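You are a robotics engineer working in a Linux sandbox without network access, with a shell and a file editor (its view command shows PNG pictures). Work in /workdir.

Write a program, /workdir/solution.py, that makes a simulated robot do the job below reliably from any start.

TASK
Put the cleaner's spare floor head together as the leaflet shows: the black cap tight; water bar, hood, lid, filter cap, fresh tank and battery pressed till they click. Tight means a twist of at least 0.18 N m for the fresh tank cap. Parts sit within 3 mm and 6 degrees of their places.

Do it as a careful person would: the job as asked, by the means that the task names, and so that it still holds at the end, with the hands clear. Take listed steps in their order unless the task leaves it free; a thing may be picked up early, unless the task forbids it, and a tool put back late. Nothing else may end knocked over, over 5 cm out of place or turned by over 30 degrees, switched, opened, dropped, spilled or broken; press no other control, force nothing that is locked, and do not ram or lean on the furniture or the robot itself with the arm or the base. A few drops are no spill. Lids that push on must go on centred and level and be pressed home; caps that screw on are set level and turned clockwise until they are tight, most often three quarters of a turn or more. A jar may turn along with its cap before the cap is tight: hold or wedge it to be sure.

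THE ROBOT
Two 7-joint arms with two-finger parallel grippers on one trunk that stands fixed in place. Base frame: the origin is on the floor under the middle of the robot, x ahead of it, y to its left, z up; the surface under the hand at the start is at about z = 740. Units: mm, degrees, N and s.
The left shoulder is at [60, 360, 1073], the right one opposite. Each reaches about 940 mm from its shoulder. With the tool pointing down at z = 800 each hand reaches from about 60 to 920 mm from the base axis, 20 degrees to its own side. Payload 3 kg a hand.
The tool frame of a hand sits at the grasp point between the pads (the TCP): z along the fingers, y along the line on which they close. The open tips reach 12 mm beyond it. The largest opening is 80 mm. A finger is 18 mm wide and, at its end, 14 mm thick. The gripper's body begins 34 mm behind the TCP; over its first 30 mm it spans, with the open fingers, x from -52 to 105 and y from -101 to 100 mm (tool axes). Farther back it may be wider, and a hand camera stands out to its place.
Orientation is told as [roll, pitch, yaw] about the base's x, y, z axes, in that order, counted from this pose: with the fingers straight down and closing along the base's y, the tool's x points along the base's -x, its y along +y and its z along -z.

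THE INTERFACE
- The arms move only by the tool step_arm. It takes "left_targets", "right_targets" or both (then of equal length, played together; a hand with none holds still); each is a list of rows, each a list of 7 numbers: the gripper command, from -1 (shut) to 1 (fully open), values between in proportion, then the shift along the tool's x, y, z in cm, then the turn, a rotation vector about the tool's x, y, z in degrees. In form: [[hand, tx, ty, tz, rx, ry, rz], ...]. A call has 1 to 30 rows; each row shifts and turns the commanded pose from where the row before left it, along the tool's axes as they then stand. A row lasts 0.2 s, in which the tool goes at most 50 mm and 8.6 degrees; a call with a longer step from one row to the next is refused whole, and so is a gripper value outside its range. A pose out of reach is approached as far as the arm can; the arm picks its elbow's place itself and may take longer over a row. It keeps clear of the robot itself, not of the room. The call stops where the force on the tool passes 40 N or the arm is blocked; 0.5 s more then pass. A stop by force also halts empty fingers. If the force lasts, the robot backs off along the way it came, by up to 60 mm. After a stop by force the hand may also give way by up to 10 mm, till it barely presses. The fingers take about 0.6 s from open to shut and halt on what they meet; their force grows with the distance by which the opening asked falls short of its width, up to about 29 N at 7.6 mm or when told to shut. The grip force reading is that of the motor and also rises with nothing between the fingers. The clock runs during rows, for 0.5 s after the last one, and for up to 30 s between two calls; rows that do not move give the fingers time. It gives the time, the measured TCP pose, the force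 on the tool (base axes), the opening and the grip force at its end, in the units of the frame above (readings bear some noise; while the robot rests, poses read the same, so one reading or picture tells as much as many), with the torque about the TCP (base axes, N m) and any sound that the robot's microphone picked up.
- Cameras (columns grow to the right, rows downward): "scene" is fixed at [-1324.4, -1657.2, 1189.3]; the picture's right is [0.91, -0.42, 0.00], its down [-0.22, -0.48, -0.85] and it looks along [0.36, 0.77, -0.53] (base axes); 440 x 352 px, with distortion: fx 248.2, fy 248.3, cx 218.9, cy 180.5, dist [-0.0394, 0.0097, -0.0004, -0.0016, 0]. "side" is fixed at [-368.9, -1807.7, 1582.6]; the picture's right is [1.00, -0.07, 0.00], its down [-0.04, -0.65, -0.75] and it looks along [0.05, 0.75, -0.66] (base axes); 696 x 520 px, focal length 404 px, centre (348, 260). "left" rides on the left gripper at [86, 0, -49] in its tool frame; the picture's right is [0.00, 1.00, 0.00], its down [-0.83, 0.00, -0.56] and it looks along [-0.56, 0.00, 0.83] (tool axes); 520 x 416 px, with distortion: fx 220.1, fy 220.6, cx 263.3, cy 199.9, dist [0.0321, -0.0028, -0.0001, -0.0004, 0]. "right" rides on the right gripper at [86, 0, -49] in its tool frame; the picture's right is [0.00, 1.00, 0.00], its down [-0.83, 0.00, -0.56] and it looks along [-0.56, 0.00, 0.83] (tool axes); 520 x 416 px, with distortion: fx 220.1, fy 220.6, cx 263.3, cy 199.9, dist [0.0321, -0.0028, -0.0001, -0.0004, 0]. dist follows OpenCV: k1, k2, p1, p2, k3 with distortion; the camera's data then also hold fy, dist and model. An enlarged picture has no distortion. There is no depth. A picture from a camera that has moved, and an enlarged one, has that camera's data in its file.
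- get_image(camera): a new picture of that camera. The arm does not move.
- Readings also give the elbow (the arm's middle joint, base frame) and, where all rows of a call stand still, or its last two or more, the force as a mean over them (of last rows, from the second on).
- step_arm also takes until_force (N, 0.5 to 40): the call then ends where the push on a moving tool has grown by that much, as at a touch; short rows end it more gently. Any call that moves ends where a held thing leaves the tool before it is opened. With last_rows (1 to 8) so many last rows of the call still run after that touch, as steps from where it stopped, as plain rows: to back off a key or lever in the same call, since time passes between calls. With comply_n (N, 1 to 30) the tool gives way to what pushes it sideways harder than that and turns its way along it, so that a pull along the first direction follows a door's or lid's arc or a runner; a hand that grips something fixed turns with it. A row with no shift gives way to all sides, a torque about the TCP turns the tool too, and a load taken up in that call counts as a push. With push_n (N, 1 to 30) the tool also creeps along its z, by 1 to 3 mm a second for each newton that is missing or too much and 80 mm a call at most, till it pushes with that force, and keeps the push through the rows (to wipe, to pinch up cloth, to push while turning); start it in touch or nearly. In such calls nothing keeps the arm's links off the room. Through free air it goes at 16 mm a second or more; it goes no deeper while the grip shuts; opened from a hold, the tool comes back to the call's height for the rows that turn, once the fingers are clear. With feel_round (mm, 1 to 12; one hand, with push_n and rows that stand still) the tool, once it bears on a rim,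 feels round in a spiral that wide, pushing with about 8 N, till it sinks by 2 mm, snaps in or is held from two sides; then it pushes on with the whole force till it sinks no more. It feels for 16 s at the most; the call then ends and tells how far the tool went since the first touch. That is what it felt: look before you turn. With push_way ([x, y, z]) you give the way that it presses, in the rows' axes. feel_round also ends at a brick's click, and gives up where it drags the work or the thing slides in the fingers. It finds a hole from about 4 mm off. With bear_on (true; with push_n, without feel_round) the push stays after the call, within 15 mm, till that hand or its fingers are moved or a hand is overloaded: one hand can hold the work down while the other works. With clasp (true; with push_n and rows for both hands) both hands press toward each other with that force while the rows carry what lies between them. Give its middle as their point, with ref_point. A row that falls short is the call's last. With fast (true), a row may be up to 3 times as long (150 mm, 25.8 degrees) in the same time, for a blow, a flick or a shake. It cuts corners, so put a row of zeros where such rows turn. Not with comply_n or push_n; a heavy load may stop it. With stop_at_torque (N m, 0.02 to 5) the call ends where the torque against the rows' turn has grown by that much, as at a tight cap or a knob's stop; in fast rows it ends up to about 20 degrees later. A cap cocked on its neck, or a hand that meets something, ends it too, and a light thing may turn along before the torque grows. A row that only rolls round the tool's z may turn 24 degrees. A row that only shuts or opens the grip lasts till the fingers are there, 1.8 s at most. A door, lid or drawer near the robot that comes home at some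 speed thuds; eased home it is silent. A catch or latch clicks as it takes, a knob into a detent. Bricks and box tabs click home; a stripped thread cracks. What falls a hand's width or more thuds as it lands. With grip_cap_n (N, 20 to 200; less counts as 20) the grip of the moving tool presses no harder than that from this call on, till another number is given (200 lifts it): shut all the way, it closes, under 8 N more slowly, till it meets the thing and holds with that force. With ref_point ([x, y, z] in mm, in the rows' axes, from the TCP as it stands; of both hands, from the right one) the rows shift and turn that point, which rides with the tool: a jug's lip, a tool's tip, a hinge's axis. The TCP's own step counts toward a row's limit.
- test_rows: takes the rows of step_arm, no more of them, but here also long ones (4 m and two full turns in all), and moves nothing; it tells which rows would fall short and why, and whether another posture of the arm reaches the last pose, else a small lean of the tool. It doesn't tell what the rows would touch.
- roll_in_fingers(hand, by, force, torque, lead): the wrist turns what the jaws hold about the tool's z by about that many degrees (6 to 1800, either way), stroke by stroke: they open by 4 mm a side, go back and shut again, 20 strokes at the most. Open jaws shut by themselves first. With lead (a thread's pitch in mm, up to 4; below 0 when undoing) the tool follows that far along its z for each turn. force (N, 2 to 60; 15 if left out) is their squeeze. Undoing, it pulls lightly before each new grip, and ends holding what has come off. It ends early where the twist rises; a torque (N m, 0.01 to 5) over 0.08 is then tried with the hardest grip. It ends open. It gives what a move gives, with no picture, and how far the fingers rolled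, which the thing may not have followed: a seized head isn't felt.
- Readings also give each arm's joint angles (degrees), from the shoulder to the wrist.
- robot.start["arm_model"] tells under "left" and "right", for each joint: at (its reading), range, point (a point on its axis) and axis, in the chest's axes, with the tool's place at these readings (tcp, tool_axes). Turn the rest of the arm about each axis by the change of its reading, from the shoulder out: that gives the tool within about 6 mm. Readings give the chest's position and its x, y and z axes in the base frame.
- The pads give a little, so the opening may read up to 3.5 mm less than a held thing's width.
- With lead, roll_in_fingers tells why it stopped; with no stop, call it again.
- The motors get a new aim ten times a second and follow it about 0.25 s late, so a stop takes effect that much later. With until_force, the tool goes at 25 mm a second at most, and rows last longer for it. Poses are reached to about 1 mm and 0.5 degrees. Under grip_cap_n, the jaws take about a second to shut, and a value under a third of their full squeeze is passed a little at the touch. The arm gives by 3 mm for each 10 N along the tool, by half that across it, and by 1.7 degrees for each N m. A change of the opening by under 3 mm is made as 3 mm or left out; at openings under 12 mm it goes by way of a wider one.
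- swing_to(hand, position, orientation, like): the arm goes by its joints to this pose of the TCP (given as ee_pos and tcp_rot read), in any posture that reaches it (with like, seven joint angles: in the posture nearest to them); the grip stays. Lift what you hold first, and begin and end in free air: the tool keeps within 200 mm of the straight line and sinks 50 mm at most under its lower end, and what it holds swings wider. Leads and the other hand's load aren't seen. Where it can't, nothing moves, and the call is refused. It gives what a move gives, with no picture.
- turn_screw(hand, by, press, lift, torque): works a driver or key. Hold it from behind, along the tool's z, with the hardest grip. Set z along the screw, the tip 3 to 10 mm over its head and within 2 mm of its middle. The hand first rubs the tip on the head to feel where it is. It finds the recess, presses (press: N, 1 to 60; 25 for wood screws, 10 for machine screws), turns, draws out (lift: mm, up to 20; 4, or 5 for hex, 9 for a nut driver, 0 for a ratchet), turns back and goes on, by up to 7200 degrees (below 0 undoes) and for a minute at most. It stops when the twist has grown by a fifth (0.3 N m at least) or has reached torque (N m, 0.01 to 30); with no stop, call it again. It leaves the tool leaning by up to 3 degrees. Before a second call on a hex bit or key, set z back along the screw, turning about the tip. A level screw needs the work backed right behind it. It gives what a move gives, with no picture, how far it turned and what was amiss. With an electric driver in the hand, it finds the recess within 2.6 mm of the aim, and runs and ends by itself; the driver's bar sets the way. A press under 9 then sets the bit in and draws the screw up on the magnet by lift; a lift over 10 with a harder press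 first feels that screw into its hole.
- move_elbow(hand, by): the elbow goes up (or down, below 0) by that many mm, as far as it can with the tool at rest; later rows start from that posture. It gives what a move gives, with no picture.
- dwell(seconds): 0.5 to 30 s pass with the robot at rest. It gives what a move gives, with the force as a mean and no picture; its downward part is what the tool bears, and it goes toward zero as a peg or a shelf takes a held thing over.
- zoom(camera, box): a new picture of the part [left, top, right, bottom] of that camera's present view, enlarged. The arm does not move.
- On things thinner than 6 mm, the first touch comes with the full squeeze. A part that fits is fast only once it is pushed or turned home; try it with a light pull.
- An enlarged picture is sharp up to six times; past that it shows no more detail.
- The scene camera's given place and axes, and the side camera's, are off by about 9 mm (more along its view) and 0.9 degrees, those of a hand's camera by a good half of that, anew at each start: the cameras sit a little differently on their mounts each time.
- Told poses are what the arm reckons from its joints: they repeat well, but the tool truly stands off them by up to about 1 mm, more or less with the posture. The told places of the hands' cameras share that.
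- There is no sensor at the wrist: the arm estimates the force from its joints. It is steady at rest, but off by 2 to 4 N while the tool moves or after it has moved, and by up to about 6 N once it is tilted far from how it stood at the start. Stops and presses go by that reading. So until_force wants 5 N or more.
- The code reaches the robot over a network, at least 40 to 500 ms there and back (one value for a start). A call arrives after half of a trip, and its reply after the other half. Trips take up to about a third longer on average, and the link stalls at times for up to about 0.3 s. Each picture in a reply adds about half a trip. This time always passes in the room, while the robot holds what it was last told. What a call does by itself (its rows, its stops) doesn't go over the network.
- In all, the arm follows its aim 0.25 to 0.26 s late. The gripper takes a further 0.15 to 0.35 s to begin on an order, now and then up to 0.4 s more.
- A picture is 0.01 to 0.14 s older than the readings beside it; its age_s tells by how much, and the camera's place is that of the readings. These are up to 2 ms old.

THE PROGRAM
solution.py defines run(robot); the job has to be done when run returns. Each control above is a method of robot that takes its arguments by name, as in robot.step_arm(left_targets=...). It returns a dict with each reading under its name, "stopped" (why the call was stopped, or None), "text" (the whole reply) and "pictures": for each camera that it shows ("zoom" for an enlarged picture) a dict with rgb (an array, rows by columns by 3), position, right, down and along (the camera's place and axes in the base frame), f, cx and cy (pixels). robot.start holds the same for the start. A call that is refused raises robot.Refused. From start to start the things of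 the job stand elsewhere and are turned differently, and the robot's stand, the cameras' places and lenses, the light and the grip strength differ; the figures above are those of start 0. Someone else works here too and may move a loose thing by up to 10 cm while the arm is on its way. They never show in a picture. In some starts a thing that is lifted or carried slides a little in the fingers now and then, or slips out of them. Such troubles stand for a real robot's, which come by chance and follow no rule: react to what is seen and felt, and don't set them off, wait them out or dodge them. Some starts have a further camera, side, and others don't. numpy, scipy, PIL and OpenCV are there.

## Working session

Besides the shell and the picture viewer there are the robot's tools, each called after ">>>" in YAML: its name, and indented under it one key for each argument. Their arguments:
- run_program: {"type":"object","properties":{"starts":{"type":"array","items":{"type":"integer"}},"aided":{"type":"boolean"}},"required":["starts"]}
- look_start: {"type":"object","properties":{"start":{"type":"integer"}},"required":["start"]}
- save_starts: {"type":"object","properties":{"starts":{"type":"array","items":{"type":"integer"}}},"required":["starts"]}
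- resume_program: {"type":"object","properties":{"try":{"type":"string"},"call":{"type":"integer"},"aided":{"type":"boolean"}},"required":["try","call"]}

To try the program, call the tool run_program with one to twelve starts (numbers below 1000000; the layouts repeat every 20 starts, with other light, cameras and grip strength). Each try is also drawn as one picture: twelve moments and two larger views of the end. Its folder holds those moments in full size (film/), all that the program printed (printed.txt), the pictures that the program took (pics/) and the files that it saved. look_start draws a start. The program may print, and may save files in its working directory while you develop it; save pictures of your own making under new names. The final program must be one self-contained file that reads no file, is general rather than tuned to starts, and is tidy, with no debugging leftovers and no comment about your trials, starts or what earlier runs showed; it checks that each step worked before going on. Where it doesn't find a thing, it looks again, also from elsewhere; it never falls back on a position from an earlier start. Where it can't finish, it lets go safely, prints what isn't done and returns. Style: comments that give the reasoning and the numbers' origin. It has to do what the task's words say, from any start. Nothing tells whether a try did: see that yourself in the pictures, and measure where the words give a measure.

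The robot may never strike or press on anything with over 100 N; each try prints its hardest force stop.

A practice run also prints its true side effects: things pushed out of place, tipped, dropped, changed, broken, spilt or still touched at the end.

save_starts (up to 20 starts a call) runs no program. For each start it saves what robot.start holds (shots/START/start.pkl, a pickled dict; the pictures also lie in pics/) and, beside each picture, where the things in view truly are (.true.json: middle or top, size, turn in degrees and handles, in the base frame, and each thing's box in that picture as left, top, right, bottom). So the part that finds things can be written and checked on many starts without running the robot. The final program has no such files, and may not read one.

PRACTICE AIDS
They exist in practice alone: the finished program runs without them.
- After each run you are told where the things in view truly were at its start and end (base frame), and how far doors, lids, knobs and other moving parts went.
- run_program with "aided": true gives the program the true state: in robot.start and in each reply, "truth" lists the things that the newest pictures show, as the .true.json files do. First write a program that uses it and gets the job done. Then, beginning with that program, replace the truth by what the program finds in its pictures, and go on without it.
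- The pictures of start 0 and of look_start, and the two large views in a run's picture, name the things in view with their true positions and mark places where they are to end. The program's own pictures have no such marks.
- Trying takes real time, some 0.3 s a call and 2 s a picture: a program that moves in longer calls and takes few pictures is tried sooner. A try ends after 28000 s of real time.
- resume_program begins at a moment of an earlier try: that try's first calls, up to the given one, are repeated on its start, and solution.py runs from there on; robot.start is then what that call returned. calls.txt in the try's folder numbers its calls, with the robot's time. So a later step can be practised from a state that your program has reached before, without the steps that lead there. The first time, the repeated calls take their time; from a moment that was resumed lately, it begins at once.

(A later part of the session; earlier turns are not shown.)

View /workdir/dev/all_144.png

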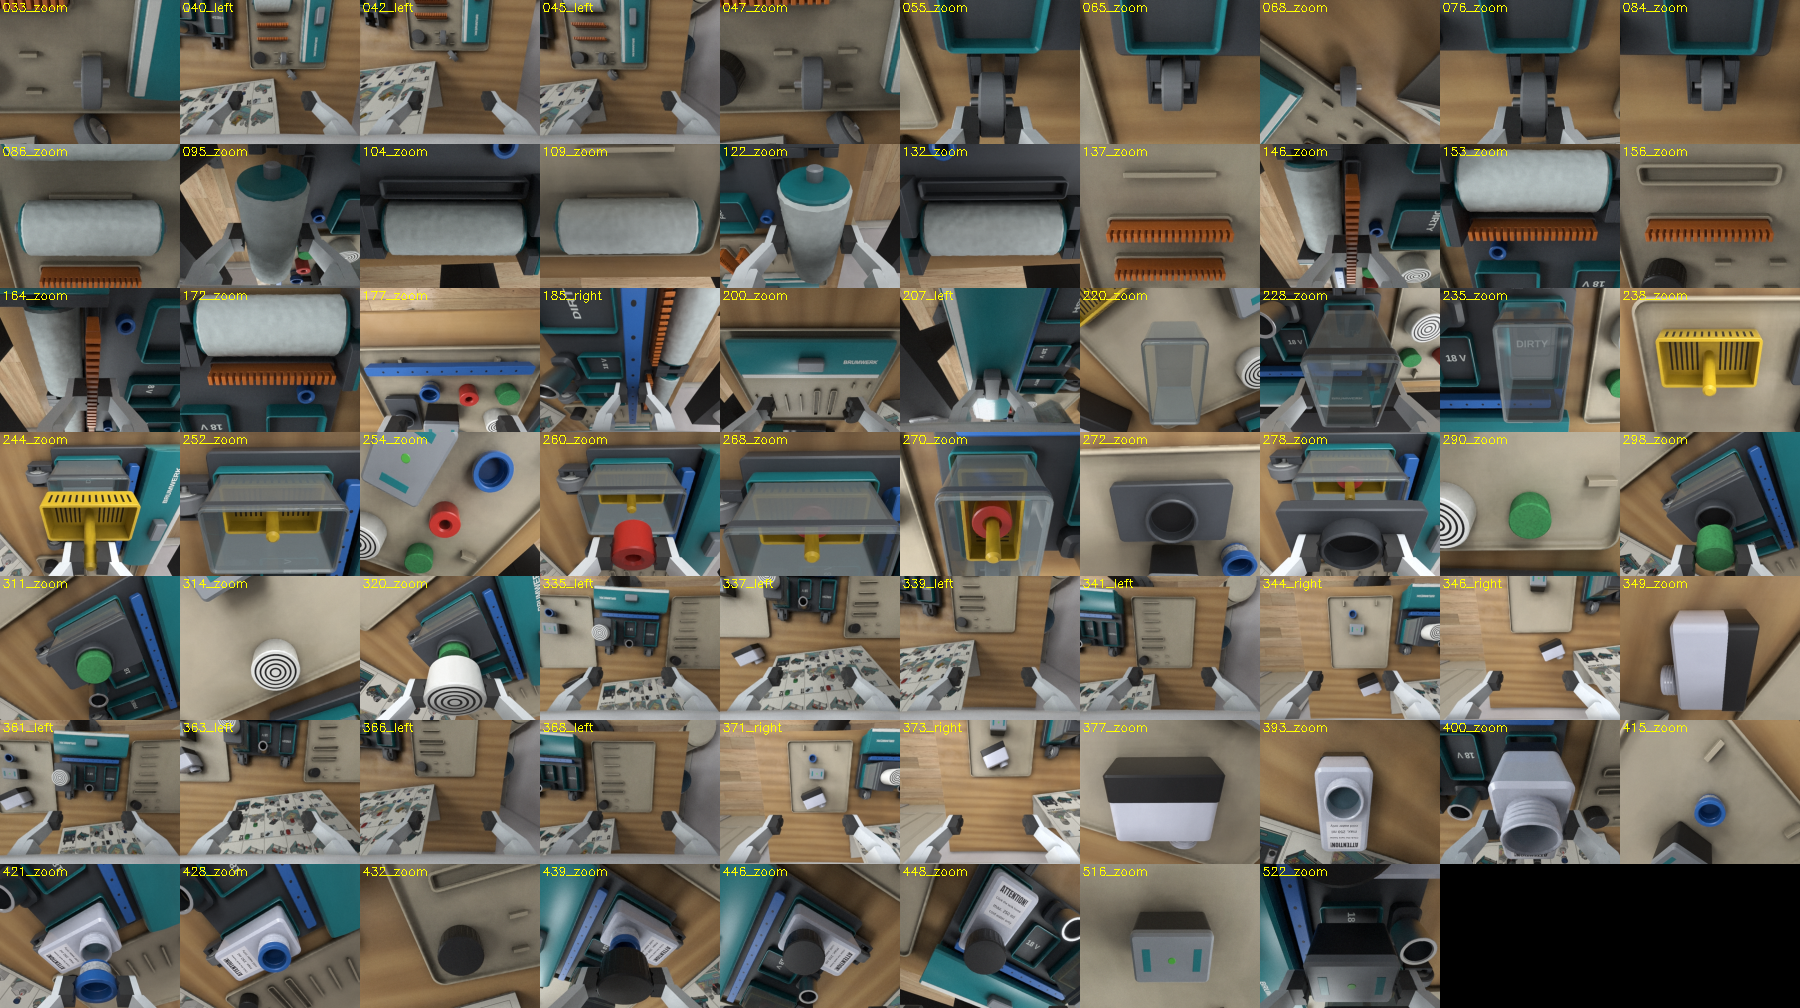

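View /workdir/dev/all_150.png

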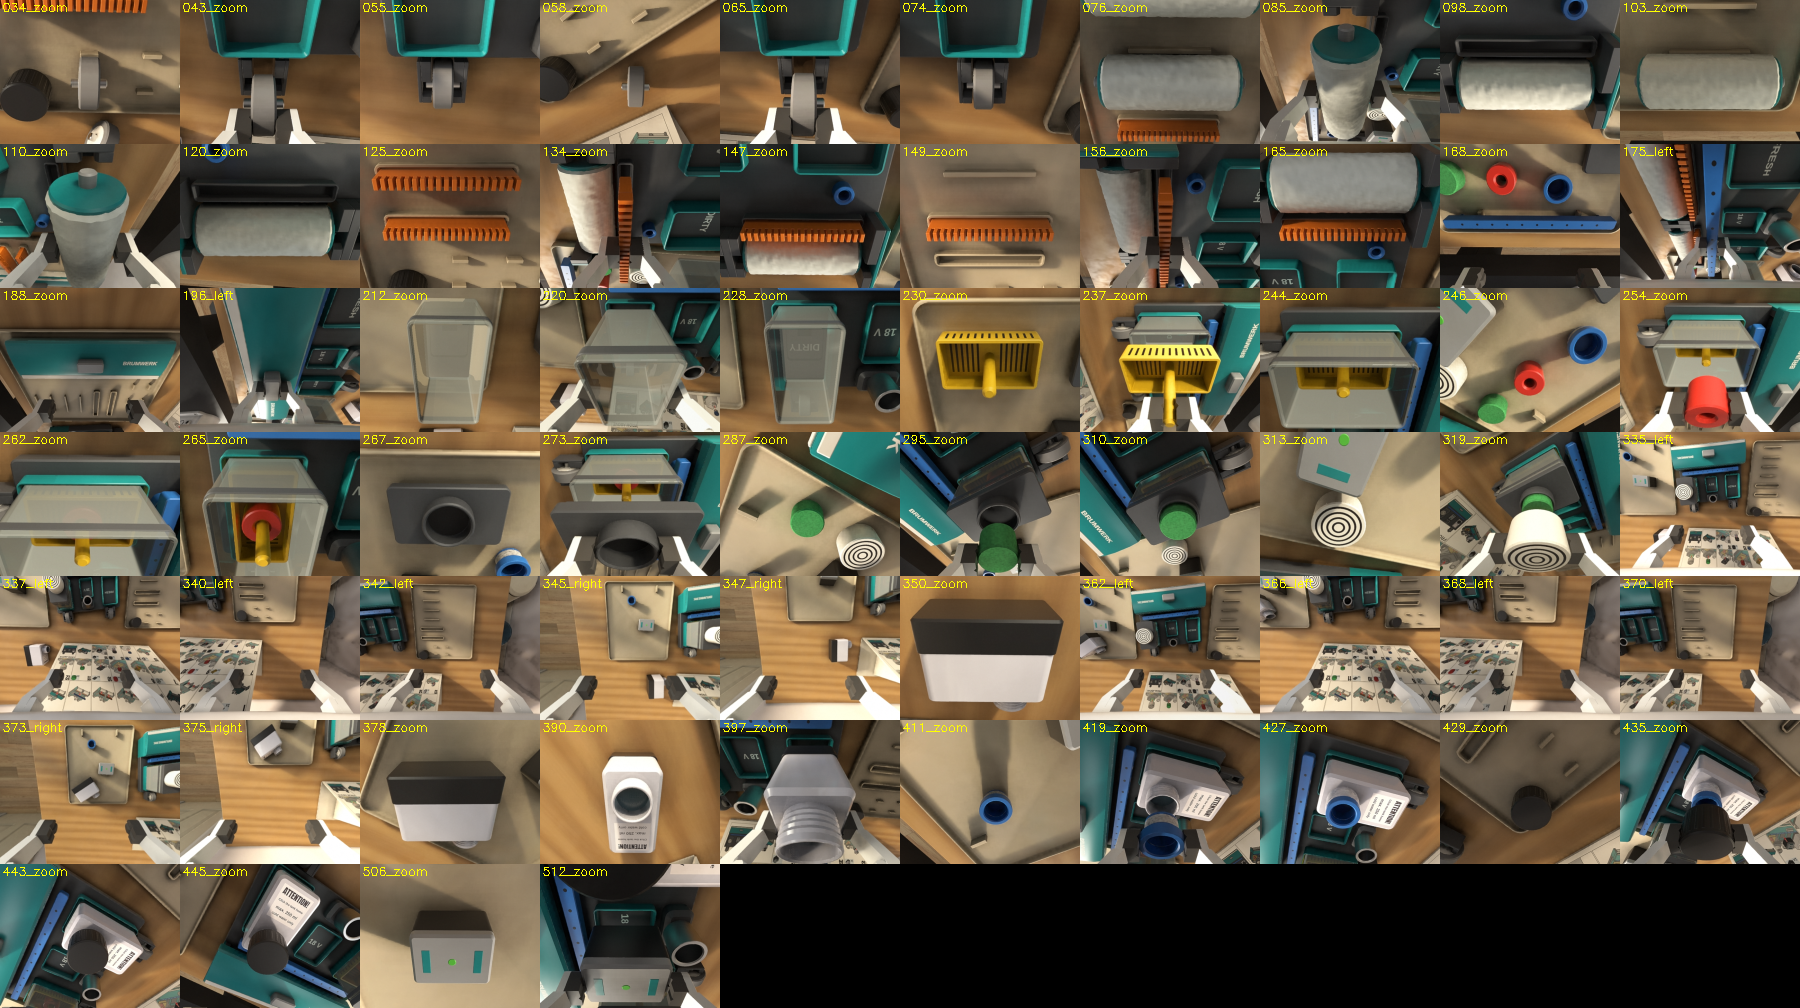

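View /workdir/dev/all_160.png

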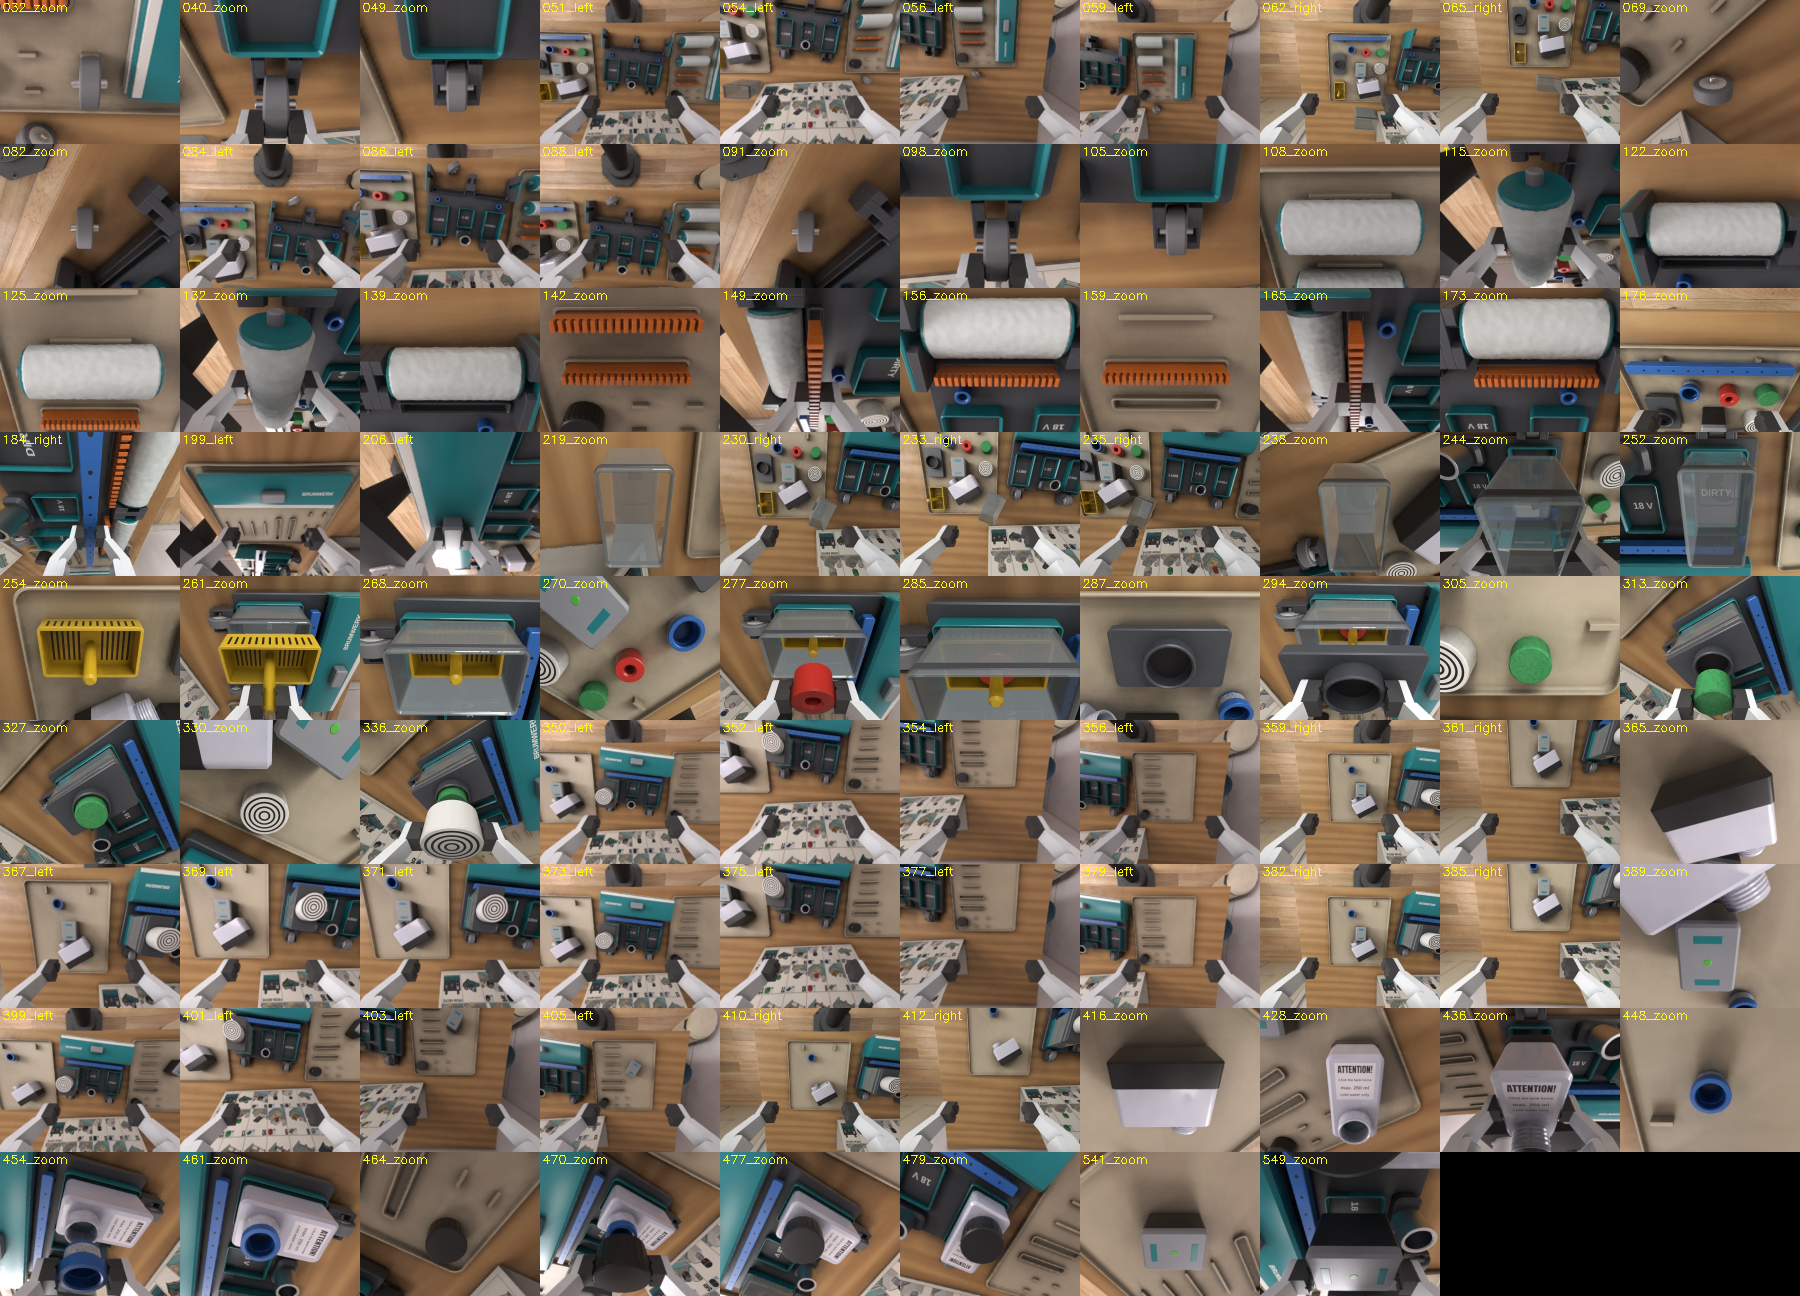

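```bash
cd /workdir && python3 - <<'EOF'
import cv2,numpy as np,glob,os
rows=[]
for run,lo,hi in (('054_start151',285,400),('053_start146',165,235),('053_start160',215,246)):
    fs=[f for f in sorted(glob.glob(f'/workdir/runs/{run}/pics/*.png')) if lo<=int(os.path.basename(f)[:3])<=hi]
    ims=[]
    for f in fs:
        im=cv2.resize(cv2.imread(f),(225,180),interpolation=cv2.INTER_AREA); cv2.putText(im,run[-3:]+' '+os.path.basename(f)[:-4],(2,11),0,.4,(0,255,255),1); ims.append(im)
    ims+=[ims[0]*0]*(-len(ims)%8)
    rows+=[np.hstack(ims[i:i+8]) for i in range(0,len(ims),8)]
cv2.imwrite('/workdir/dev/t.png',np.vstack(rows))
EOF
grep -n -B14 -A4 ' 39[0-9]\.[0-9] s get_image' runs/053_start160/calls.txt | tr '\n' ';'; echo
cmp solution.py runs/053_start144/solution.py && cmp solution.py runs/054_start154/solution.py && echo "solution.py = tested version"; grep -n 'open(\|pickle\|truth\|imwrite\|#DEV\|say(' solution.py | head; grep -n '^import\|^from' solution.py
```

```text
185-185 369.5 s step_arm;186-186 371.1 s step_arm;187-187 374.9 s step_arm;188-188 379.2 s step_arm;189-189 379.3 s zoom;190-190 380.6 s step_arm;191-191 383.4 s step_arm;192-192 385.2 s step_arm;193-193 386.6 s step_arm;194-194 389.8 s step_arm;195-195 390.6 s step_arm;196-196 392.3 s step_arm;197-197 393.9 s step_arm;198-198 399.2 s step_arm;199:199 399.2 s get_image;200-200 400.8 s step_arm;201-201 400.8 s get_image;202-202 402.5 s step_arm;203-203 402.6 s get_image;
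solution.py = tested version
10:import re
11:from contextlib import suppress
12:from dataclasses import dataclass, replace
13:from functools import cached_property
15:import cv2
16:import numpy as np
17:from numpy.linalg import inv, norm
18:from scipy.spatial import cKDTree
19:from scipy.spatial.transform import Rotation
```

View /workdir/dev/t.png

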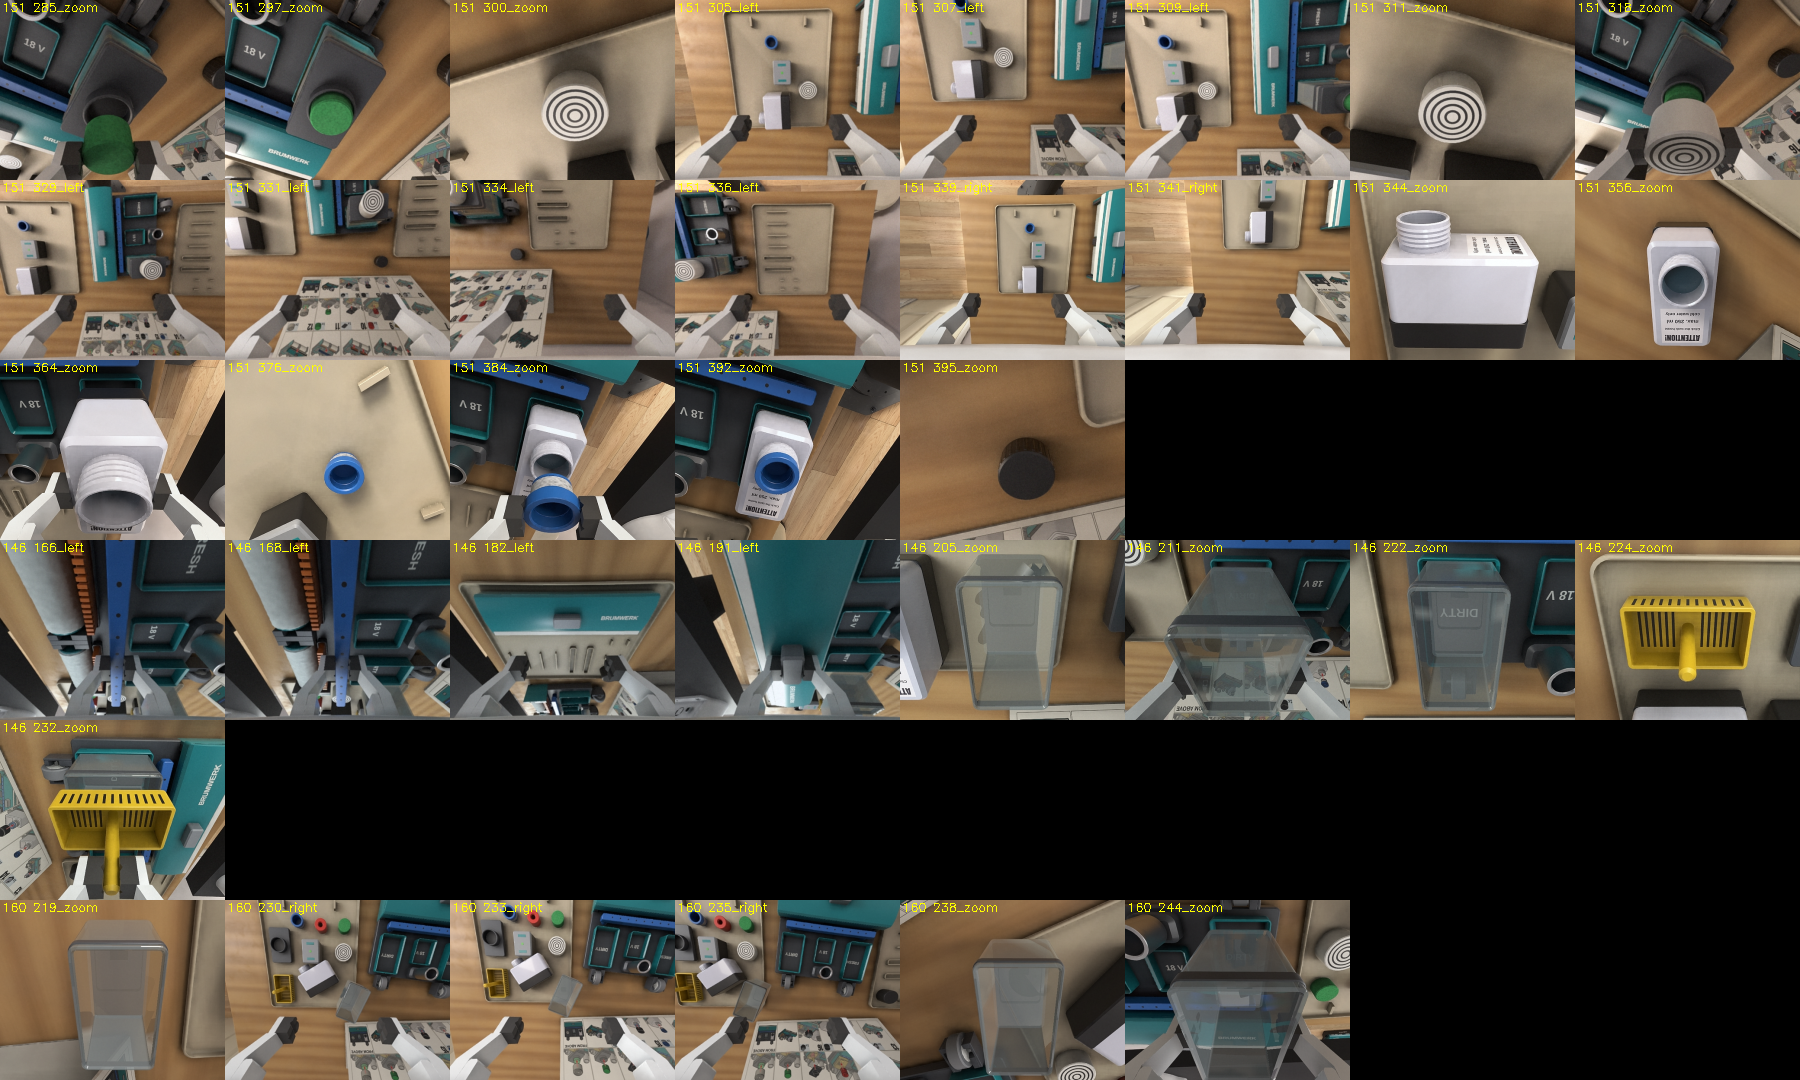

